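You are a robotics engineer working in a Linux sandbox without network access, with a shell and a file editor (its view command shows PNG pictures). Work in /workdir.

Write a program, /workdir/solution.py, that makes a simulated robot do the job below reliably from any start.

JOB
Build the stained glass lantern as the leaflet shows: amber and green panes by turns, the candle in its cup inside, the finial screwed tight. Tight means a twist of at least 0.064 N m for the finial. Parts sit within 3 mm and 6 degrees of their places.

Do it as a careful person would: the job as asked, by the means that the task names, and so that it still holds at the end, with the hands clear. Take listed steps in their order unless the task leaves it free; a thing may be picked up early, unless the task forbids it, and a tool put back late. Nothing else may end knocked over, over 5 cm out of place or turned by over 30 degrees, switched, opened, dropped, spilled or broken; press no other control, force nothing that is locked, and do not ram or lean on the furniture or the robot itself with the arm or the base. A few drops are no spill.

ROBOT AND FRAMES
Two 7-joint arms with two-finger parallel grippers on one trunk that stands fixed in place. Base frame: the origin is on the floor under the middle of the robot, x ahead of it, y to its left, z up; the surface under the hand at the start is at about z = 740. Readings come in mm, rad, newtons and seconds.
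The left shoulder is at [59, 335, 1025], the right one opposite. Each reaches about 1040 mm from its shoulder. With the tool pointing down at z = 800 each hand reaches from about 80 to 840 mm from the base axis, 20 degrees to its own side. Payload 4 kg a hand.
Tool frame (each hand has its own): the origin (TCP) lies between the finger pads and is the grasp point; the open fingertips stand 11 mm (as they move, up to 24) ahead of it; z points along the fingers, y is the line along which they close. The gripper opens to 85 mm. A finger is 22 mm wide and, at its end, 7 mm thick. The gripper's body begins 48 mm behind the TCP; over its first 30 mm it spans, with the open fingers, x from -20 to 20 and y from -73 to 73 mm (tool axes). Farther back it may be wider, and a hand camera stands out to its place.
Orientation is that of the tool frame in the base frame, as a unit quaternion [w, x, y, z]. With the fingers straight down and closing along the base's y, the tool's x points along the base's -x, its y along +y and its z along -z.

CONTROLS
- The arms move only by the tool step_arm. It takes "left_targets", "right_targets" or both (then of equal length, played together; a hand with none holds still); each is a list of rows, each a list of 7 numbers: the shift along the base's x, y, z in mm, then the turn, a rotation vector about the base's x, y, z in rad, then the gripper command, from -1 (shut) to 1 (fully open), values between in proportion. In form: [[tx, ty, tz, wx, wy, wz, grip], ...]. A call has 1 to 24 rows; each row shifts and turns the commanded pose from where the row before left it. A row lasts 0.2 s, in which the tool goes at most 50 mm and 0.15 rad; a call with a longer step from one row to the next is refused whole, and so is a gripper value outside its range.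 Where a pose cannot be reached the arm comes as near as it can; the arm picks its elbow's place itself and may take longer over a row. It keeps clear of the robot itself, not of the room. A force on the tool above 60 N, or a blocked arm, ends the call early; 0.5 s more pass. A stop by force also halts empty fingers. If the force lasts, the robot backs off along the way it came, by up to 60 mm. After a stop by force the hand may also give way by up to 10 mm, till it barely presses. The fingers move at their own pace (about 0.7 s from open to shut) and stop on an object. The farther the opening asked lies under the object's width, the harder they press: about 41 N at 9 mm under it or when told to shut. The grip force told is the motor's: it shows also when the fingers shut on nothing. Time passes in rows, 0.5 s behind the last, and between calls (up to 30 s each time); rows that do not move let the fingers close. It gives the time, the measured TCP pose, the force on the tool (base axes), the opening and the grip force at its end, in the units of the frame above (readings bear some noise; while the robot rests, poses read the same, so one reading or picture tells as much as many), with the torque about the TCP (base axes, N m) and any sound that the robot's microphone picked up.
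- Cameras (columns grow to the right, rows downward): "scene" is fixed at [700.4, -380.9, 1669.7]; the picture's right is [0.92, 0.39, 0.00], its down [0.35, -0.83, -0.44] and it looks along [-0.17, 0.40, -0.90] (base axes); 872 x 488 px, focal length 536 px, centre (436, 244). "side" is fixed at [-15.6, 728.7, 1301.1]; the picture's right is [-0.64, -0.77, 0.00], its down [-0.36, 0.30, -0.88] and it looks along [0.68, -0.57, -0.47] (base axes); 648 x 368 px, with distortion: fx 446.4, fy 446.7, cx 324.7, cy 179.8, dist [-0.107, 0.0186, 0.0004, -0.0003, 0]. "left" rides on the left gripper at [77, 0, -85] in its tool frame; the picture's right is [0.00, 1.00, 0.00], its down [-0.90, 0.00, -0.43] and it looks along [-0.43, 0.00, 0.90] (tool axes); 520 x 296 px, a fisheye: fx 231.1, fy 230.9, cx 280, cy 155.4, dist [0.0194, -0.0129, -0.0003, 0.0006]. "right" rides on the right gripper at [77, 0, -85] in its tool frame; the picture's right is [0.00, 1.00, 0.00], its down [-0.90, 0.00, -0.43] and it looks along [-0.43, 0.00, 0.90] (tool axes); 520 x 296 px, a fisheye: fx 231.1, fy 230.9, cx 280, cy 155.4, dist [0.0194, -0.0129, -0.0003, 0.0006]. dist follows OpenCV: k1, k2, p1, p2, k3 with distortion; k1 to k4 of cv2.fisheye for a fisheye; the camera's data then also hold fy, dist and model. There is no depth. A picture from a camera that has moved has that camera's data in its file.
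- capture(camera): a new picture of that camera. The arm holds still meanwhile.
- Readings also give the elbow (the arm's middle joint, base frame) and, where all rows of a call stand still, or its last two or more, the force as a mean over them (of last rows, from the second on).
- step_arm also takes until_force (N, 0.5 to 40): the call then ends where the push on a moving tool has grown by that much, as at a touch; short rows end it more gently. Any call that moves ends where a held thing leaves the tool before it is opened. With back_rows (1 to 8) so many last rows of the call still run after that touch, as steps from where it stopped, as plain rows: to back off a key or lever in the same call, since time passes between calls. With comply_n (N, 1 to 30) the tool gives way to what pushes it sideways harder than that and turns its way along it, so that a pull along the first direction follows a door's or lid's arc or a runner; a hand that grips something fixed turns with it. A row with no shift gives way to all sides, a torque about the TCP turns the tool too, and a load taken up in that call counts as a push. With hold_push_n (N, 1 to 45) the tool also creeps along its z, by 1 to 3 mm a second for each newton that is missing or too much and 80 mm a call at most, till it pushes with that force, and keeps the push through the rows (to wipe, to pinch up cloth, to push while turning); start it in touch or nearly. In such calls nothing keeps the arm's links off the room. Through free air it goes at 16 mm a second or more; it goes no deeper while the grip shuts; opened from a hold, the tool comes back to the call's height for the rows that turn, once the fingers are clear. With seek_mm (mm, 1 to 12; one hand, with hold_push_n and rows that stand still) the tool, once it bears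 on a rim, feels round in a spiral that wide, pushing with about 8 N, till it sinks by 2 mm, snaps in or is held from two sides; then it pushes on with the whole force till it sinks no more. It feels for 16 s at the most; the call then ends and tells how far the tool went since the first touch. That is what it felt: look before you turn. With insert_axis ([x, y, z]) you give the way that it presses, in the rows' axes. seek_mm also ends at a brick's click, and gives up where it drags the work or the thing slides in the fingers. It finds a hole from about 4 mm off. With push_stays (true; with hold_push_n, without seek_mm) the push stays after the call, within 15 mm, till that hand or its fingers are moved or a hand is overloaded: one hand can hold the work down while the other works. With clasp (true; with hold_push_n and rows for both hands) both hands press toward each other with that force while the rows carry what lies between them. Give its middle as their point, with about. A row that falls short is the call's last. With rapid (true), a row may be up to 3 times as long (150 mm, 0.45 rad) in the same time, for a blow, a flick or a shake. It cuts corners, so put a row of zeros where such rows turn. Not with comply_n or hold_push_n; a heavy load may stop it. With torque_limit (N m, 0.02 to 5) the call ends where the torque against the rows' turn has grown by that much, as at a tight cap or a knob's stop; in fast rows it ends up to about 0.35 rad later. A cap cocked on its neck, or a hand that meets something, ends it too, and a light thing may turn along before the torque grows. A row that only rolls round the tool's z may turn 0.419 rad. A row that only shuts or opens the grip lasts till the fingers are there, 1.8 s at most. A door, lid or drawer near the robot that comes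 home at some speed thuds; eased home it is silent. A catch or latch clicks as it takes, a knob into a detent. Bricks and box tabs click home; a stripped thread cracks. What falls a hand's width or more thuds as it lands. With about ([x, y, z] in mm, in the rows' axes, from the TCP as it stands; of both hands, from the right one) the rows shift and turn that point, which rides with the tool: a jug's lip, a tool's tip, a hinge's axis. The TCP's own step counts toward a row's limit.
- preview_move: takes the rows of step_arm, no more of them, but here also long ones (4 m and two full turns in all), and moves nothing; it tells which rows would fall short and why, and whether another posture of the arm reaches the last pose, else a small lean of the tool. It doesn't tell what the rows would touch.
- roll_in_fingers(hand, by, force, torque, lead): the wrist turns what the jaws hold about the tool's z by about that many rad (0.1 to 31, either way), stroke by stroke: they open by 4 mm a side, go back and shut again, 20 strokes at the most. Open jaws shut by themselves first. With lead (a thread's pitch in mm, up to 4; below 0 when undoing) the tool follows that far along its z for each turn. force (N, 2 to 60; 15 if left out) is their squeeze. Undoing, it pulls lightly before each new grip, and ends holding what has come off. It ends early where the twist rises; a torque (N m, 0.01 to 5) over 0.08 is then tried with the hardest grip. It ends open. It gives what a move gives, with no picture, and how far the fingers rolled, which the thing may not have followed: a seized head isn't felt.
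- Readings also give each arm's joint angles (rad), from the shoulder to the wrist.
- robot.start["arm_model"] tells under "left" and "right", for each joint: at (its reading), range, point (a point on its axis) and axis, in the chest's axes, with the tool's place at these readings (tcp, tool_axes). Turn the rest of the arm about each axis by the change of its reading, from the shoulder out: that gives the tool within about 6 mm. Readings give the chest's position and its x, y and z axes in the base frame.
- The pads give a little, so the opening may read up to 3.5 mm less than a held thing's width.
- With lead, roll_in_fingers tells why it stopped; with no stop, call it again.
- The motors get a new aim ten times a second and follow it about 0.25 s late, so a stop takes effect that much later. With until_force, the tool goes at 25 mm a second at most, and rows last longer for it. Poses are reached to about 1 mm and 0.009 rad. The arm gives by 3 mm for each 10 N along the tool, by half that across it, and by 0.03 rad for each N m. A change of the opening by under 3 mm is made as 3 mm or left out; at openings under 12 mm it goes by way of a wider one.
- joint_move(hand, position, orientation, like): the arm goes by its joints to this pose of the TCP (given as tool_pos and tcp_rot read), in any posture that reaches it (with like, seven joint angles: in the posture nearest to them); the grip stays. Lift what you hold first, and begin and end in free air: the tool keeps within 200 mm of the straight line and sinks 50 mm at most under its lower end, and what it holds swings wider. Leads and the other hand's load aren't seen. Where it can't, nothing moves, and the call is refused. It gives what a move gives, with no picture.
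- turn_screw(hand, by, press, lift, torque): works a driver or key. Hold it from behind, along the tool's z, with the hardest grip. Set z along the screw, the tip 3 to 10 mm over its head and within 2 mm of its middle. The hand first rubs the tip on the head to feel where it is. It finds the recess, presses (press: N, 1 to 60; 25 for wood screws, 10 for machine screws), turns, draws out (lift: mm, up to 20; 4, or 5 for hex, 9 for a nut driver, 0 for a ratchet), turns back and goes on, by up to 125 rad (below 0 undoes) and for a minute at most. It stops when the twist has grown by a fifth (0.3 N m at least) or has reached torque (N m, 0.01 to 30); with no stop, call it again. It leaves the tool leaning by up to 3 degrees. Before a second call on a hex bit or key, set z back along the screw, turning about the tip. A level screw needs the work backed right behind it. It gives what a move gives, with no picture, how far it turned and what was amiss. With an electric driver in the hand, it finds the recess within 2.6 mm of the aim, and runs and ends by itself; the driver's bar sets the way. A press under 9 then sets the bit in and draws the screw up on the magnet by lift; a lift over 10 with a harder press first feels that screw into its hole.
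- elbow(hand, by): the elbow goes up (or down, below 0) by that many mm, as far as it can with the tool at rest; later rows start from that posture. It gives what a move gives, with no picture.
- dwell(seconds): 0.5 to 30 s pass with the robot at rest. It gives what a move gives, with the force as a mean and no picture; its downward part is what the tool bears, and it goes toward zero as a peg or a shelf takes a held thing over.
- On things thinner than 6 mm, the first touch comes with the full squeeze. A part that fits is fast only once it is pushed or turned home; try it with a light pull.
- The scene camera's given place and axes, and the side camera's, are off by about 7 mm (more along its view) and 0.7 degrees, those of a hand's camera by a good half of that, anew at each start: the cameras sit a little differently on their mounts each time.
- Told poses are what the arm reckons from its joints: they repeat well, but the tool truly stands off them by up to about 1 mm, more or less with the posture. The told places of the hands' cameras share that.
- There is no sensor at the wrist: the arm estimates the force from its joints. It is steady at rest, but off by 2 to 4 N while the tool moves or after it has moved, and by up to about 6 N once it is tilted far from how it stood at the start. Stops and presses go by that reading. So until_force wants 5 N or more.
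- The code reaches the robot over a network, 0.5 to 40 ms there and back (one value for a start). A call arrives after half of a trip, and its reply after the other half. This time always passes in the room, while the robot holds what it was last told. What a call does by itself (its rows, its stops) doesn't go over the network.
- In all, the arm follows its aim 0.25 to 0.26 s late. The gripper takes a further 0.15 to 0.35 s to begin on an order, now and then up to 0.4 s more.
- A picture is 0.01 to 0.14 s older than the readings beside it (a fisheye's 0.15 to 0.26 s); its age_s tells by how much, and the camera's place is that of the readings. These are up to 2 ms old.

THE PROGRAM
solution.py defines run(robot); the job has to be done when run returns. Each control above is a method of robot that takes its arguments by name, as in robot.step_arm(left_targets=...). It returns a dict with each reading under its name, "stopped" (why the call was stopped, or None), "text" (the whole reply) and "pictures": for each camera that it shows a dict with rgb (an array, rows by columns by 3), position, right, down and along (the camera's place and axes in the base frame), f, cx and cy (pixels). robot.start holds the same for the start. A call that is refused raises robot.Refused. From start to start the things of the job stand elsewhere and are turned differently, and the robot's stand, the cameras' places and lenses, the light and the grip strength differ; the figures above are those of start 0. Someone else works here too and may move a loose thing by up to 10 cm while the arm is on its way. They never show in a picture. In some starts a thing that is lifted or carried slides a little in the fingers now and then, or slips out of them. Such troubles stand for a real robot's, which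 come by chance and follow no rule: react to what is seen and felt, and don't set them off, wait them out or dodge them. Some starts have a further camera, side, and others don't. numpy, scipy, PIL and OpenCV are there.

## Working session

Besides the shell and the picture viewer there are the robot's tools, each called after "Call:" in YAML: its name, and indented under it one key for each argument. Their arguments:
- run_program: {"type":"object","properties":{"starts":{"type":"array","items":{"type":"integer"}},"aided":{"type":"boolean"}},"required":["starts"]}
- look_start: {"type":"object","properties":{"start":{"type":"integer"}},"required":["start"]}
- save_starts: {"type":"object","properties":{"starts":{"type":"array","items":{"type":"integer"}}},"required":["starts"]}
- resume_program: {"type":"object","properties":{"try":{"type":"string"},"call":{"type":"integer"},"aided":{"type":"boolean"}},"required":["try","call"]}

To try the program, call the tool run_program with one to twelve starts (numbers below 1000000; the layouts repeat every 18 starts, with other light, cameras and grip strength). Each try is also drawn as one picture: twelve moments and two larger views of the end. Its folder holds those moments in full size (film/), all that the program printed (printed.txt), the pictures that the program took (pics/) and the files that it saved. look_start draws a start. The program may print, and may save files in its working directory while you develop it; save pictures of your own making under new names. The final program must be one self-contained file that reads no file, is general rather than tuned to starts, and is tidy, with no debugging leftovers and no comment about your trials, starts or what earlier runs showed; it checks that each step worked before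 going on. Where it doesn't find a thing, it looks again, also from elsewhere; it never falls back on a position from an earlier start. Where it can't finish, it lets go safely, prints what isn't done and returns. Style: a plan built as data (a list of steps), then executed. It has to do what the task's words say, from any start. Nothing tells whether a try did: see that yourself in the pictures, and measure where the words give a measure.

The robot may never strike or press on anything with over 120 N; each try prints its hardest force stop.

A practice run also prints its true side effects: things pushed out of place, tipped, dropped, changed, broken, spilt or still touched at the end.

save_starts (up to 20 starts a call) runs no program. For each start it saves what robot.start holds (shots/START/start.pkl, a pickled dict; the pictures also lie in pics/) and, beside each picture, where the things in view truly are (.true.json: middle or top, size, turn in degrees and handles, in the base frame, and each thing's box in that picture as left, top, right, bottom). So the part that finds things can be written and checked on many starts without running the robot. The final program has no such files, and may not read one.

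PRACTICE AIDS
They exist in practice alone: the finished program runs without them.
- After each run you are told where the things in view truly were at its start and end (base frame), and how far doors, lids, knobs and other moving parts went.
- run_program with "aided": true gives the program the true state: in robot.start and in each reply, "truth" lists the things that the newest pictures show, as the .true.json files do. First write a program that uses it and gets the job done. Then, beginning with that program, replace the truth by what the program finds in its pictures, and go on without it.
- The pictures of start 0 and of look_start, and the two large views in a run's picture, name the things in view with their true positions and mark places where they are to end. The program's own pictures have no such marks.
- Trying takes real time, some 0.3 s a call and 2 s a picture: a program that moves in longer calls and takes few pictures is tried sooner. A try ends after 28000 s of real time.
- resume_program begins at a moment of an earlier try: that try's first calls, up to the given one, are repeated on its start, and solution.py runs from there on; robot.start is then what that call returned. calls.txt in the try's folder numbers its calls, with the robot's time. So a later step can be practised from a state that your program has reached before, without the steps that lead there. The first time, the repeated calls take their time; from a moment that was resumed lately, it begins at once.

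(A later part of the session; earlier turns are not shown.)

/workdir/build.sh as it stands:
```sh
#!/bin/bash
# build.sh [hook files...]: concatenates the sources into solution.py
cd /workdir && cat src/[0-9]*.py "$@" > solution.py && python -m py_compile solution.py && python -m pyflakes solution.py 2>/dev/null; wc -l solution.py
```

```bash
cd /workdir && cat src/50_job.py
```

```text
# ------------------------------------------------------------------------------------------ job

GRIP = {        # the width that the fingers hold, and the height of the TCP over the upright thing's foot
    "cup": (44.0, 30.0), "candle": (37.5, 45.5), "amber": (56.0, 102.0), "green": (56.0, 102.0),
    "roof": (32.0, 68.0), "finial": (24.5, 29.0), "frame": (14.5, 114.0),
}
PANE_THICKNESS = 4.0
APPROACH = 45.0         # from this far above a grip the hand feels its way
HANDOVER = pointing_down(450, 0, TABLE_Z + 250, -90)        # where the left hand leans level to hand on a pane
POST_HEIGHT = 115.0
SCREWED_HOME = 64.0     # the height of the finial's foot on the roof
THREAD = 6.0            # by how much it is higher before it is turned
PITCH = 1.0
TIGHT = 0.15            # N m


def girth(thing, tool):
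    """The width that the fingers hold of a thing when the hand has this pose."""
    by_faces = thing.kind in PANES and abs(tool[:3, 1] @ thing.pose[:3, 0]) > 0.7
    return PANE_THICKNESS if by_faces else GRIP[thing.kind][0]


def opening(thing, tool):
    return girth(thing, tool) + (16 if thing.kind in PANES else 21)


def grips(thing, leans=(0,)):
    """The ways to take a thing from above: a cost and the tool's pose in the thing's frame."""
    width, height = GRIP[thing.kind]
    if thing.kind == "frame":
        ways = [(0, turn_z(30 + face) @ pointing_down(53.8, side, height, yaw))
                for face in range(0, 360, 60) for side in span(30) for yaw in span(90)]
    elif thing.rest is UPRIGHT:
        ways = [(0, pointing_down(0, 0, height, yaw)) for yaw in range(0, 360, 180 if thing.kind in PANES else 15)]
    elif thing.rest is ON_EDGE:
        ways = [(abs(along - 50) / 5, turn_x(-90) @ pointing_down(0, -along, 37, yaw))
                for along in (50, 30, 70) for yaw in span(90)]
    elif thing.kind in PANES:
        ways = [(cost + abs(along - 50) / 5, turn_y(90) @ pointing_down(-along, 0, fingertip(width) - depth, yaw))
                for along in (50, 30, 70) for cost, depth in ((0, 6.5), (2, 2.5), (8, 0)) for yaw in (0, 180)]
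    else:
        ways = [(0, turn_y(90) @ pointing_down(-0.43 * thing.corners[:, 2].max(), 0, 15, yaw)) for yaw in (0, 180)]
    return [(cost + abs(lean) / 2, pose @ shift(z=12) @ turn_y(lean) @ shift(z=-12))
            for cost, pose in ways for lean in leans]


def slant_grip(thing):
    """The grip from 45 degrees that clears the table both while the thing lies and when it stands."""
    over_axis = 10 - LYING[thing.kind][2, 3]
    tips = turn_y(90) @ pointing_down(-9.5, 0, over_axis, 180) @ turn_y(45)
    return tips @ shift(z=-fingertip(GRIP[thing.kind][0]))


def stood_up(pose):
    """Where a thing that lies in this pose comes to stand when it is tipped onto its foot."""
    return shift(*apply(pose, [0, 0, 23])[:2], TABLE_Z) @ turn_z(bearing(-pose[:3, 2]))


def pane_seat(face):
    return turn_z(30 + 60 * face) @ shift(56, 0, 14)


class Hands(Bench):
    """Takes things, carries them, and puts them down or into their seats."""

    def __init__(self, robot):
        super().__init__(robot)
        self.origin = self.goal = None      # the carrier and the seat that the held thing left, and is bound for

    def holder(self):
        return next((arm for arm in self.arms if arm.held), None)

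    def room(self, thing, tools):
        """The least gap between the open hand in these poses and the other things."""
        points = np.vstack([apply(tool, hand_points(opening(thing, tool))) for tool in tools])
        return gap(points, [other for other in self.things if other is not thing]).min()

    def choose_grip(self, thing, arms, ways):
        """The arm and the grip that are in reach and leave the hand the most room."""
        options = []
        for (rank, arm), (cost, grip) in itertools.product(enumerate(arms), ways):
            tool = thing.pose @ grip
            halfway = shift(*(place(self.over(arm, tool)) - place(tool)) * [0.4, 0.4, 0.5]) @ tool
            room = self.room(thing, [tool, halfway])
            _, rightmost, lowest = apply(tool, hand_points(girth(thing, tool))).min(0)
            cost += 6 * rank - min(room, 20) + 3 * tool[0, 0] + arm.strain(tool) + max(WALL_SIDE - rightmost, 0) / 4
            if room > 1 and lowest > TABLE_Z - 1.5:
                options.append((cost, len(options), arm, grip))
        for _, _, arm, grip in sorted(options):
            tool = thing.pose @ grip
            self.make_way(arm)
            if arm.can_pass([self.over(arm, tool), shift(z=APPROACH) @ tool, tool]):
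                return arm, grip
        raise Setback(f"no hand can get at the {thing.name}")

    def grasp(self, thing, arms, ways):
        """Shuts a hand on the thing, which is looked at afresh on the way. Returns that arm."""
        arm, grip = self.choose_grip(thing, arms, ways)
        width, wide = girth(thing, thing.pose @ grip), opening(thing, thing.pose @ grip)
        self.travel(arm, thing.pose @ grip)
        arm.jaws(wide)
        if width > PANE_THICKNESS:      # else the camera sees the pane edge-on
            self.locate(thing, self.look(arm))
            if (thing.pose @ grip)[2, 3] + APPROACH < arm.pose[2, 3] - 20:
                arm.move(shift(z=APPROACH) @ thing.pose @ grip, step=20)
                self.locate(thing, self.look(arm))
        tool = thing.pose @ grip
        arm.settle(shift(z=APPROACH) @ tool)
        if arm.feel(place(tool) - place(arm.pose), force=8) and arm.pose[2, 3] > tool[2, 3] + 4:
            raise Setback(f"the fingers met something at the {thing.name}")
        arm.jaws(width - 12)
        if abs(arm.width - width) > min(3.5, 0.6 * width):
            arm.jaws(wide)
            thing.doubt += 0.1
            raise Setback(f"the fingers missed the {thing.name}")
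        off_centre = (inv(arm.pose) @ thing.pose @ grip)[1, 3]
        thing.pose = shift(*-off_centre * arm.pose[:3, 1]) @ thing.pose
        self.refit(thing, [self.look(arm)])
        self.origin, self.goal = (thing.carrier, thing.seat), None
        thing.hand_over(arm)
        arm.held = thing
        return arm

    def take(self, thing, arms, leans=(0,)):
        arm = self.grasp(thing, arms, grips(thing, leans))
        arm.move(shift(z=32) @ arm.pose, step=10)
        self.rise(arm)
        return arm

    def has_lost(self, arm):
        width = girth(arm.held, arm.pose)
        return arm.width < width - min(6, 0.6 * width)

    def look_at_load(self, arm):
        """Takes a picture and corrects the held thing's pose, for it may have slid."""
        view, thing = self.look(arm), arm.held
        if self.has_lost(arm):
            raise Setback(f"the {thing.name} slipped out")
        refine(thing, [shift(z=-slide) @ thing.pose for slide in (0, 7, 14, 21)], in_hand, [view], self.things, 0.3)
        return view

    def let_go(self, arm, carrier=None, spare=12):
        """Opens the fingers and draws them back. The thing then rides on the carrier."""
        thing, arm.held = arm.held, None
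        thing.hand_over(carrier)
        width = girth(thing, arm.pose)
        if carrier is None:
            thing.pose = at_rest(thing)
        arm.jaws(width + spare)
        arm.move(arm.pose @ shift(z=-30), step=12)

    def lower(self, arm, height):
        """Lowers the hand until it touches, which should be at this height. Returns how far above it stopped."""
        if not arm.feel([0, 0, height + 3 - arm.pose[2, 3]]):
            arm.feel([0, 0, -9], step=1, force=5)
        return arm.pose[2, 3] - height

    def set_down(self, arm, pose):
        """Brings the held thing to a pose on the table."""
        thing = arm.held
        self.goal = None, pose
        self.look_at_load(arm)
        tool = pose @ inv(thing.seat)
        arm.move(shift(z=min(30, arm.pose[2, 3] - tool[2, 3])) @ tool, step=20)
        if abs(self.lower(arm, tool[2, 3])) > 15:
            raise Setback(f"something is under the {thing.name}")
        arm.feel([0, 0, 1])
        self.let_go(arm, spare=20)

    def spots(self, thing, arms):
        """Free places on the table that the arms reach well, the roomiest first."""
        grid = box(range(370, 600, 20), range(-300, 480, 20), (TABLE_Z,))
        reached = np.all([(arm.distance(grid) > 380) & (arm.leeway(grid) > 0) for arm in arms], axis=0)
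        room = gap(grid, self.besides(thing)) - norm(thing.corners[:, :2], axis=1).max()
        order = np.argsort(norm(grid - thing.middle, axis=1) / 50 - np.minimum(room, 90))
        return [grid[k] for k in order if reached[k] and room[k] > 25]

    def carry_to(self, arm, poses):
        """Puts the held thing down in the first of these poses that the hand reaches with room to spare."""
        thing = arm.held
        self.make_way(arm)
        for pose in poses:
            tool = pose @ inv(thing.seat)
            if self.room(thing, [tool]) > 8 and arm.can_pass([self.over(arm, tool), tool]):
                self.travel(arm, tool)
                return self.set_down(arm, pose)
        raise Setback(f"there is no free place for the {thing.name}")

    def put_aside(self, arm, arms):
        """Stands a hanging pane in the nearest rack, and puts anything else on the table where the arms reach it."""
        thing = arm.held
        if thing.kind in PANES and thing.rest is UPRIGHT:
            rack = min(self.all("rack"), key=lambda rack: arm.distance(rack.middle))
            taken = [place(pane.seat) for pane in self.all(*PANES) if pane.carrier is rack]
            free = [slot for slot in SLOTS if all(norm(place(slot) - other) > 20 for other in taken)]
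            return self.insert(arm, rack, [(0, slot @ turn_z(flip)) for slot in free for flip in (0, 180)])
        spots = self.spots(thing, arms)[:12]
        self.carry_to(arm, (shift(*spot) @ turn_z(yaw) @ thing.rest for spot in spots for yaw in range(0, 360, 45)))

    def insert(self, arm, base, seats, deepest=0.0):
        """Lowers the held thing into one of its seats on base and lets go. seats: a cost and a pose in the
        base's frame. The TCP stops at the height deepest, from where the thing is to slide home by itself."""
        thing = arm.held

        def tool(seat):
            pose = base.pose @ seat @ inv(thing.seat)
            return at_height(pose, max(pose[2, 3], deepest))

        self.make_way(arm)
        for _, seat in sorted(seats, key=lambda entry: entry[0] + arm.strain(tool(entry[1]))):
            hover = self.over(arm, tool(seat))
            if arm.can_pass([hover, at_height(tool(seat), hover[2, 3] - 10), tool(seat)]):
                break
        else:
            raise Setback(f"the {arm.side} hand does not reach the {thing.name}'s seat")
        self.goal = base, seat
        if thing.kind == "roof":        # it hides the frame, which is therefore looked at from the side
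            towards_shoulder = np.sign(hover[:3, 1] @ (arm.shoulder - place(hover)))
            self.travel(arm, hover @ shift(y=190 * towards_shoulder))
            self.locate(base, self.look_at_load(arm))
        self.travel(arm, tool(seat))
        for miss in ((0, 0), (0, 0), (1.3, 0), (-1.3, 0), (0, 1.3), (0, -1.3)):
            view = self.look_at_load(arm)
            if thing.kind != "roof":
                self.locate(base, view)
            aim = tool(seat) @ shift(*miss)
            above = self.over(arm, aim)[2, 3] - 10
            arm.settle(at_height(aim, above))
            if aim[2, 3] < deepest + 1:
                arm.feel([0, 0, deepest - arm.pose[2, 3]])
                short = arm.pose[2, 3] - deepest
            else:
                short = self.lower(arm, aim[2, 3])
            if short < 3.5:
                arm.feel([0, 0, 1])
                self.let_go(arm, base, spare=8 if thing.kind in PANES else 12)
                thing.seat = seat
                return
            arm.move(at_height(arm.pose, above), step=10)
        raise Setback(f"the {thing.name} does not go into its seat")

    def confirm(self, thing):
        """Checks that a thing sits in its seat, from other sides too if need be; else finds where it is."""
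        for view in self.views_of(thing.middle, 180):
            proud = self.stands_proud(thing, [view])
            if proud is not None and proud < 4:
                return
            if proud is not None and thing.kind in PANES:
                self.press_home(thing, view.arm)
        self.track_down(thing, [(thing.carrier, thing.seat)])
        raise Setback(f"the {thing.name} is not seen down in its seat")

    def press_home(self, pane, arm):
        tool = pointing_down(*apply(pane.pose, [0, 0, 100 + fingertip(0)]), bearing(arm.pose[:3, 1]) - 90)
        self.travel(arm, shift(z=APPROACH) @ tool)
        arm.jaws(0)
        arm.feel([0, 0, tool[2, 3] - arm.pose[2, 3]], force=8)
        self.rise(arm)
        arm.jaws(70)

    def recover(self):
        """Gets the hands clear after a Setback, and finds what may have slipped out of them."""
        for arm in self.arms:
            arm.rest()
            thing = arm.held
            if thing and thing.kind == "frame":
                self.let_go(arm, spare=21)
                self.find(thing)
            elif thing and self.has_lost(arm):
                self.let_go(arm)
                self.track_down(thing, [home for home in (self.goal, self.origin) if home])
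            self.rise(arm)

    def put_down(self):
        arm = self.holder()
        if arm:
            self.put_aside(arm, [arm])

    def clear_hands(self):
        for arm in self.arms:
            self.park(arm)


class Job(Hands):
    """The steps of the plan. Each may be begun again after a Setback, in whatever state that left."""

    def __init__(self, robot):
        super().__init__(robot)
        self.screwed = 0.0      # rad by which the finial has been turned onto its stud

    def fetch_frame(self, arms=None, radius=605):
        """Slides the frame round the other things till it is within this radius of the arms' shoulders."""
        arms, frame = arms or self.arms, self.the("frame")
        for _ in range(4):
            if max(arm.distance(frame.middle) for arm in arms) < radius + 10:
                return
            ahead = self.free_path(frame, arms, radius)[-1] - frame.middle[:2]
            ahead = np.append(ahead / norm(ahead), 0) @ frame.pose[:3, :3]
            ways = [(-place(grip) @ ahead / 15, grip) for _, grip in grips(frame)]
            arm = self.grasp(frame, self.by_distance(frame.middle), ways)
            for point in self.free_path(frame, arms, radius):
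                if arm.feel([*(point - frame.middle[:2]), 0], step=5, force=15):
                    raise Setback("the frame is stuck")
            self.let_go(arm, spare=21)
            self.rise(arm)
            if not self.refit(frame, [self.look(arm)]):
                self.find(frame)
        raise Setback("the frame does not come along")

    def free_path(self, frame, arms, radius):
        """The points of the frame's shortest way into the radius that keeps off the other things."""
        xs, ys = np.arange(390, 800, 5.0), np.arange(-250, 300, 5.0)
        grid = box(xs, ys, (TABLE_Z,))
        arrived = np.max([arm.distance(grid) for arm in arms], axis=0) < radius
        room = gap(grid, self.besides(frame)) - 83
        start = norm(grid - frame.middle, axis=1).argmin()
        open_nodes, parents = [(0.0, start, start)], {}
        while open_nodes:
            cost, node, parent = heapq.heappop(open_nodes)
            if node in parents:
                continue
            parents[node] = parent
            if arrived[node] and room[node] > 12:
                path = [node]
                while path[-1] != start:
                    path.append(parents[path[-1]])
                return grid[path[::4][::-1], :2]
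            for dx, dy in itertools.product((-1, 0, 1), repeat=2):
                i, j = node // len(ys) + dx, node % len(ys) + dy
                if 0 <= i < len(xs) and 0 <= j < len(ys) and room[i * len(ys) + j] > min(room[start] - 1, 3):
                    squeeze = max(20 - room[i * len(ys) + j], 0) / 4
                    heapq.heappush(open_nodes, (cost + np.hypot(dx, dy) * (1 + squeeze), i * len(ys) + j, node))
        raise Setback("there is no free way for the frame")

    def can_tip(self, thing, pose):
        """Whether the left hand has the room and the reach to stand up a thing that lies in this pose."""
        arm = self.left
        lying, standing = pose @ slant_grip(thing), stood_up(pose) @ slant_grip(thing)
        across = abs(wrap(bearing(pose[:3, 2]) - bearing(place(pose) - arm.shoulder), 180)) > 60
        above = shift(z=APPROACH + 10)
        return (across and pose[0, 3] < 620 and self.room(thing, [lying, standing]) > 12
                and arm.can_pass([self.over(arm, lying), above @ lying, lying, above @ lying,
                                  above @ standing, standing, standing @ shift(z=-50)]))

    def lay_for_tipping(self, thing):
        """Lays a thing where and how the left hand can tip it, or else where that hand can take it on."""
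        arm = self.holder() or (self.left if self.left.leeway(thing.middle) > -20 else self.right)
        spots = self.spots(thing, [arm, self.left])
        poses = [shift(*spot) @ turn_z(bearing(spot - self.left.shoulder) + side) @ LYING[thing.kind]
                 for side in (90, -90) for spot in spots]
        good = (pose for pose in poses if all(self.can_tip(thing, shift(x) @ pose) for x in span(10)))
        poses = list(itertools.islice(good, 3)) + poses * (arm is self.right)
        self.carry_to(self.holder() or self.take(thing, [arm], leans=(0, -15, 15)), poses)

    def stand_up(self, thing):
        """Stands a lying thing on its foot, by taking it at a slant and leaning the hand over the other way."""
        arm = self.holder()
        if not arm or arm.pose[2, 2] < -0.85:
            if thing.rest is UPRIGHT:
                return
            for _ in range(3):
                if not self.holder():
                    self.make_way(self.left)
                    if self.can_tip(thing, thing.pose):
                        break
                self.lay_for_tipping(thing)
            arm = self.grasp(thing, [self.left], [(0, slant_grip(thing))])
        pose = stood_up(self.origin[1])
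        arm.move(at_height(arm.pose, (pose @ inv(thing.seat))[2, 3] + APPROACH + 10), step=10)
        arm.move(shift(z=APPROACH + 10) @ pose @ inv(thing.seat))
        self.set_down(arm, pose)
        self.locate(thing, self.look(arm))

    def turn_up(self, pane):
        """Takes a fallen pane by its middle, holds it upright in the left hand and takes it over with the right."""
        for _ in range(3):
            if pane.rest is ON_EDGE and not self.holder():
                self.find(pane)
            arm = self.holder() or self.take(pane, self.arms, leans=(0, -15, 15, -30, 30))
            pane.seat = min(same_pane(pane.seat), key=lambda seat: seat[0, 2] + seat[2, 0] + seat[2, 1])
            if arm is self.left and pane.seat[0, 2] < -0.99 and pane.seat[0, 3] < 55:
                break
            self.put_aside(arm, self.arms)
        else:
            raise Setback(f"the left hand does not get the {pane.name} square")
        self.origin = self.goal = None
        self.travel(arm, HANDOVER)
        arm.move(HANDOVER @ turn_y(-90))
        tops = [pointing_down(0, 0, GRIP[pane.kind][1], yaw) for yaw in (0, 180)]
        self.grasp(pane, [self.right], [(0, top) for top in tops if (pane.pose @ top)[1, 0] < 0.5])
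        arm.held = self.origin = None
        arm.jaws(opening(pane, arm.pose))
        arm.move(arm.pose @ shift(z=-130))
        arm.move(arm.pose @ turn_y(90))

    def pick(self, thing, reach, leans=(0,)):
        """Gets a thing upright into a hand that has the frame within reach, too. Returns that arm."""
        frame = self.the("frame")
        if thing.kind not in PANES:
            self.stand_up(thing)
        elif thing.rest is not UPRIGHT:
            self.turn_up(thing)
        if self.holder():
            return self.holder()
        nearest, other = self.by_distance(thing.middle)
        arms = [arm for arm in (nearest, other) if arm.distance(frame.middle) < reach + 10
                and (arm is nearest or arm.distance(thing.middle) < 690)]
        if not arms:
            self.fetch_frame([nearest], reach)
        return self.take(thing, arms or [nearest], leans)

    def fit_round(self, kind, height):
        """Lowers the cup or the candle into the frame, with the fingers between the posts."""
        thing, frame = self.the(kind), self.the("frame")
        if thing.carrier is not frame:
            arm = self.pick(thing, reach=675)
            own = bearing((DOWN @ thing.seat)[:3, 0])
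            self.insert(arm, frame, [(0, shift(z=height) @ turn_z(yaw + own)) for yaw in range(0, 360, 60)])
        self.confirm(thing)

    def fit_pane(self, colour, face):
        """Slides a pane down the grooves of a face, as far as the fingers get before the posts."""
        frame, seat = self.the("frame"), pane_seat(face)
        panes = [pane for pane in self.all(colour)
                 if pane.carrier is not frame or norm(place(pane.seat) - place(seat)) < 10]
        pane = min(panes, key=lambda pane: (pane.carrier is not frame, pane.carrier not in self.arms,
                                            pane.carrier is not None, min(a.distance(pane.middle) for a in self.arms)))
        if pane.carrier is not frame:
            arm = self.pick(pane, reach=615, leans=(0, -12, 12))
            seats = [seat, seat @ turn_z(180)]
            costs = [10 * ((seat @ inv(pane.seat))[:2, 0] @ seat[:2, 3] > 0) for seat in seats]     # camera outside
            lowest = 11 * abs(pane.seat[0, 2]) + fingertip(arm.width)
            self.insert(arm, frame, list(zip(costs, seats)), deepest=TABLE_Z + POST_HEIGHT + lowest + 1.5)
        self.confirm(pane)

    def fit_roof(self):
        roof, frame = self.the("roof"), self.the("frame")
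        if roof.carrier is not frame:
            arm = self.pick(roof, reach=650, leans=(0, -12, 12))
            self.insert(arm, frame, [(0, shift(z=107) @ turn_z(yaw)) for yaw in range(0, 360, 60)])
        self.confirm(roof)

    def twist_tight(self, arm):
        """Turns the finial between the open fingers; returns whether it no longer gives to the twist."""
        for _ in range(8):
            reply = arm.call("roll_in_fingers", by=20, force=15, torque=TIGHT, lead=PITCH)
            self.screwed += reply["fingers rolled"]
            if reply["fingers rolled"] < 0.2:
                return "torque" in (reply["stopped"] or "")
        return False

    def screw_finial(self):
        """Sets the finial on the stud and turns it till it is down and tight. If it jams sooner, undoes it."""
        finial, roof = self.the("finial"), self.the("roof")
        if finial.carrier is not roof:
            arm, self.screwed = self.pick(finial, reach=650), 0.0
            self.insert(arm, roof, [(0, shift(z=SCREWED_HOME + THREAD) @ turn_z(yaw)) for yaw in range(0, 360, 30)])
        self.confirm(finial)
        arm, grip = self.choose_grip(finial, self.by_distance(finial.middle), grips(finial))
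        self.travel(arm, finial.pose @ grip)
        arm.jaws(opening(finial, arm.pose))
        self.locate(roof, self.look(arm))
        arm.settle(shift(z=30) @ finial.pose @ grip)
        if arm.feel([0, 0, -30], force=8):
            raise Setback("the fingers met something at the finial")
        tight = self.twist_tight(arm)
        if tight and self.screwed < 0.6 * 2 * np.pi * THREAD / PITCH:
            arm.call("roll_in_fingers", by=-self.screwed - 3, force=40, lead=-PITCH)
            tight, self.screwed = False, 0.0
        arm.jaws(opening(finial, arm.pose))
        arm.move(shift(z=50) @ arm.pose, step=12)
        if not tight:
            raise Setback("the finial is not down and tight")
        finial.seat = at_height(finial.seat, SCREWED_HOME)
        self.confirm(finial)


# ----------------------------------------------------------------------------------------- plan

PLAN = [
    ("find the parts", Job.survey, ()),
    ("set the cup into the frame", Job.fit_round, ("cup", 34.0)),
    ("set the candle into the cup", Job.fit_round, ("candle", 37.0)),
    ("bring the frame within reach of both hands", Job.fetch_frame, ()),
    *((f"slide {colour} pane {number} into the frame", Job.fit_pane, (colour, face))
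      for colour, faces in (("amber", (0, 2, 4)), ("green", (1, 3, 5))) for number, face in enumerate(faces, 1)),
    ("put the roof on", Job.fit_roof, ()),
    ("screw the finial tight", Job.screw_finial, ()),
    ("take the hands away", Job.clear_hands, ()),
]
TRIES = 9


def attempt(job, action, *arguments):
    """Runs an action; returns whether it went through."""
    try:
        action(job, *arguments)
        return True
    except (Setback, job.robot.Refused) as setback:
        print("Setback:", setback)
        return False


def carry_out(job, action, arguments):
    """Tries a step again after each setback; after every third, from a fresh grip."""
    for job.setbacks in range(TRIES):
        if attempt(job, action, *arguments):
            return True
        attempt(job, Job.recover)
        if job.setbacks % 3 == 2 and not attempt(job, Job.put_down):
            attempt(job, Job.recover)
    return False


def run(robot):
    job = Job(robot)
    for number, (_, action, arguments) in enumerate(PLAN):
        if not carry_out(job, action, arguments):
            attempt(job, Job.put_down)
            attempt(job, Job.clear_hands)
            print("Not done:", "; ".join(title for title, _, _ in PLAN[number:]))
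            return
    print("The lantern is built.")
```

```bash
cd /workdir && cat dev/hook.py dev/drop.py dev/replay.py tmp/ed.py tmp/show.py tmp/multi.py; ls runs 2>/dev/null | tail -30; ls
```

```text
# ---- dev logging (not part of the final program)
import pickle, sys, time, traceback
LOG, TEXT, WORST = [], [], [0, 0, '']
def note(*a):
    TEXT.append(' '.join(str(x) for x in a))
def callers():
    f = sys._getframe(2); names = []
    while f:
        n = f.f_code.co_name
        if n not in ('attempt', 'carry_out', 'run', '_run', '<genexpr>', '<listcomp>', 'call', 'play', '<module>', 'main', 'wrapped'): names.append(n)
        if n == 'attempt': break
        f = f.f_back
    return '<'.join(names[:4])
class Spy:
    def __init__(s, robot): s.robot, s.start, s.Refused, s.t, s.truth, s.n = robot, robot.start, robot.Refused, 0, None, 0
    def __getattr__(s, name):
        def call(**kw):
            r = getattr(s.robot, name)(**kw); s.n += 1
            if isinstance(r, dict):
                s.t = r.get('time_s', s.t)
                if 'right_elbow' in r and r['right_elbow'][1] < WORST[0]: WORST[:] = r['right_elbow'][1], s.n, callers()
                if name == 'elbow': note('   elbow', kw['hand'], s.t, r[kw['hand'] + '_elbow'])
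                if name == 'capture': s.truth, s.pic = r.get('truth'), r['pictures'][kw['camera']]
                extra = [l for l in r['text'].split('\n') if not l.startswith(('left_', 'right_', 'left joints', 'right joints', 'time_s', 'chest', 'stops so', 'hardest', 'stopped in row', 'taken', 'every row'))]
                if extra and name not in ('elbow', 'capture'): note('   >>', name, s.t, callers(), str(extra)[:230])
            return r
        return call
NAMES = {'frame': 'lantern frame', 'cup': 'candle cup', 'candle': 'lantern candle', 'roof': 'lantern roof', 'finial': 'finial', 'rack': 'pane rack', 'amber': 'amber pane', 'green': 'green pane'}
def true_error(thing):
    c = [t for t in SPY.truth or [] if t['name'] == NAMES[thing.kind]]
    if not c: return ''
    mid = apply(thing.pose, [0, 0, c[0]['size'][2] / 2]); t = min(c, key=lambda t: norm(t['centre'] - mid))
    return 'err %s tilt %s/%.1f' % ((mid - t['centre']).round(1).tolist(), t['tilt'], np.degrees(np.arccos(np.clip(thing.pose[2, 2], -1, 1))))
_look, _refine, _attempt, _run, _quality, _lower = Bench.look, refine, attempt, run, quality, Job.lower
def look(self, arm):
    view = _look(self, arm)
    LOG.append(dict(tag=callers(), t=SPY.t, side=arm.side, tool=arm.pose, w=arm.width, pic=SPY.pic, truth=SPY.truth, mount=arm.mount,
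                    held=arm.held and self.things.index(arm.held), belief=[(t.kind, t.pose) for t in self.things]))
    note(f'[{len(LOG) - 1}] t={SPY.t:.0f} call={SPY.n} {arm.side} {LOG[-1]["tag"]} w={arm.width}', place(arm.pose).round(1).tolist())
    return view
Bench.look = look
def lower(self, arm, height):
    r = _lower(self, arm, height); note('   lower short %.1f' % r); return r
Job.lower = lower
SCORES = []
def quality(*a):
    q = _quality(*a); SCORES.append(round(float(q), 2)); return q
def refine(thing, starts, play, views, things, least):
    SCORES.clear(); before = thing.pose
    ok = _refine(thing, starts, play, views, things, least)
    note('   fit', thing.kind, play.__name__, 'OK' if ok else 'FAIL', SCORES, 'moved', (place(thing.pose) - place(before)).round(1).tolist(), true_error(thing))
    return ok
def attempt(job, action, *arguments):
    note('==', action.__name__, *arguments, 't', SPY.t)
    try: action(job, *arguments); return True
    except (Setback, job.robot.Refused) as e:
        print(f'[{len(LOG) - 1}]', action.__name__, *arguments, '|', e); note('SETBACK', e); return False
def run(robot):
    global SPY
    SPY = Spy(robot)
    try: _run(SPY)
    except Exception: print(traceback.format_exc()[-700:])
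    finally:
        note('WORST elbow', WORST); pickle.dump(LOG, open('log.pkl', 'wb')); open('notes.txt', 'w').write('\n'.join(TEXT) + '\n')

# ---- dev: drop experiment
import random
_insert, _take = Hands.insert, Hands.take
def let_fall(job, arm, rows, k):
    rows = rows[:k + 3]
    for r in rows[k:]: r[6] = 62 / 42.5 - 1
    arm.grip = rows[-1][6]
    arm.play(rows); arm.jaws(44)
    raise Setback('DROP')
def take(job, thing, arms, leans=(0,)):
    if thing.kind in PANES and not hasattr(thing, 'gone') and random.random() < 0.5:
        thing.gone = 1
        arm = job.grasp(thing, arms, grips(thing, leans))
        arm.move(shift(z=random.uniform(25, 135)) @ arm.pose, step=20)
        let_fall(job, arm, [[0, 0, 3, 0, 0, 0, arm.grip] for _ in range(3)], 0)
    return _take(job, thing, arms, leans)
def insert(job, arm, base, seats, deepest=0.0):
    thing = arm.held
    if thing.kind in PANES and base.kind == 'frame' and not hasattr(thing, 'gone'):
        thing.gone = 1
        job.make_way(arm)
        to = job.over(arm, base.pose @ seats[0][1] @ inv(thing.seat))
        to = shift(*place(to) - place(arm.pose)) @ arm.pose
        rows = arm.course([arm.within_reach(to)], ROW_SHIFT, ROW_TURN)[0]
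        job.goal = base, seats[0][1]
        let_fall(job, arm, rows, random.randrange(0, max(len(rows) - 1, 1)))
    return _insert(job, arm, base, seats, deepest)
Hands.insert, Hands.take = insert, take
PLAN = [p for p in PLAN if p[1] in (Job.survey, Job.fetch_frame, Job.fit_pane, Job.clear_hands)]
TRIES = 5
def carry_out(job, action, arguments, _c=carry_out):
    if not _c(job, action, arguments):
        print('FAILED', arguments); attempt(job, Job.put_down)
        for t in job.all(*PANES):
            if t.carrier is None: job.things.remove(t); o = Thing(t.kind, t.pose); o.kind = 'cup'; job.things.append(o)
    return True
import os; os.environ['OMP_NUM_THREADS']='1'
import sys,types,pickle,glob,numpy as np,cv2
sys.path.insert(0,'dev')
np.set_printoptions(precision=2,suppress=True,linewidth=220)
def load(edit=None):
    m=types.ModuleType('sol'); sys.modules['sol']=m
    s=''.join(open(f).read() for f in sorted(glob.glob('src/[0-9]*.py')))
    if edit: s=edit(s)
    exec(compile(s,'sol','exec'),m.__dict__); return m
S=load()
class FakeArm:
    def __init__(s,side): s.side=side; s.mount=np.eye(4); s.whites=[]
class Run:
        s.L=pickle.load(open(path+'/log.pkl','rb')); s.arms={k:FakeArm(k) for k in('left','right')}
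        for e in s.L[:8]: s.view(e)
    def view(s,e):
        a=s.arms[e['side']]; a.pose=e['tool']; a.width=e['w']; a.mount=e['mount']; v=S.View(a,e['pic']); v.raw=e['pic']['rgb']; return v
    def things(s,e):
        T=[S.Thing(k,p) for k,p in e['belief']]
        if e['held'] is not None and e['held'] is not False: a=s.arms[e['side']]; a.pose=e['tool']; T[e['held']].hand_over(a)
        return T
def draw(view,things,which=None,scale=3,crop=None,gamma=0.75):
    im=(255*(view.raw/255.)**gamma).astype(np.uint8)
    im=cv2.resize(im,None,fx=scale,fy=scale,interpolation=cv2.INTER_CUBIC)
    for t in (things if which is None else which):
        o=S.Outline(t,view,things)
        if len(o.points)<1: continue
        px,n=o.pixels(); off,cl,ok,_=o.measure(1.5)
        for p,c in zip(px,ok):
            cv2.circle(im,tuple(np.round(((p+.5)*scale-.5)*16).astype(int).tolist()),14,(0,255,0) if c>.5 else (255,0,0),-1,cv2.LINE_AA,4)
    if crop is not None:
        x0,y0,x1,y1=[int(c*scale) for c in crop]; im=im[y0:y1,x0:x1]
    return im
def best(thing,starts,play,views,things):
    seat=thing.seat; out=(0,seat)
    for p in starts:
        thing.pose=p; S.adjust({thing:play(thing)},views,things,reaches=(5,3,2,1.5)); q=S.quality(thing,views,things)
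        if q>out[0]: out=(q,thing.seat)
    thing.seat=seat
    return out
def sub(f,a,b):
    s=open(f).read(); assert s.count(a)==1,(f,a,s.count(a)); open(f,'w').write(s.replace(a,b))
G,T,A,V,B,J=['src/'+n for n in('10_geometry.py','15_things.py','20_arm.py','30_vision.py','40_bench.py','50_job.py')]
import sys; sys.path.insert(0,'dev')
from replay import *
R=Run(sys.argv[1]); ids=[int(a) for a in sys.argv[2].split(',')]
ims=[]
for i in ids:
    e=R.L[i]; v=R.view(e); im=(255*(v.raw/255.)**.8).astype(np.uint8); im=cv2.resize(im,None,fx=1.5,fy=1.5,interpolation=cv2.INTER_CUBIC)
    cv2.putText(im,str(i),(5,20),0,.7,(255,255,0),2); ims.append(im)
if len(ims)%2: ims.append(ims[0]*0)
cv2.imwrite('tmp/show.png',np.vstack([np.hstack(ims[k:k+2]) for k in range(0,len(ims),2)])[...,::-1])
import sys; sys.path.insert(0,'dev')
from replay import *
ims=[]; cache={}
for a in sys.argv[1:]:
    run,ids=a.split(':'); R=cache.setdefault(run,None) or Run('runs/'+run); 
    for i in ids.split(','):
        e=R.L[int(i)]; im=(255*(e['pic']['rgb']/255.)**.8).astype(np.uint8)[:260,70:470]; im=cv2.resize(im,None,fx=1.3,fy=1.3,interpolation=cv2.INTER_CUBIC)
        cv2.putText(im,run[-4:]+' '+i,(5,20),0,.6,(255,0,0),2); ims.append(im)
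while len(ims)%3: ims.append(ims[0]*0)
cv2.imwrite('tmp/show.png',np.vstack([np.hstack(ims[k:k+3]) for k in range(0,len(ims),3)])[...,::-1])
024_start97
024_start99
029_start1028
029_start1029
029_start1042
029_start1049
029_start1068
029_start1072
029_start15
029_start78
029_start79
029_start94
030_start1001
030_start1003
030_start1007
030_start1009
030_start1029
030_start1040
030_start1049
030_start1050
030_start1052
030_start1059
030_start1065
030_start12
031_start1008
031_start1010
031_start1012
031_start1014
031_start1020
031_start1022
__pycache__
build.sh
dev
pics
runs
shots
solution.py
src
start0
tmp
```

```bash
cd /workdir && ./build.sh dev/hook.py
```

```text
1608 solution.py
```

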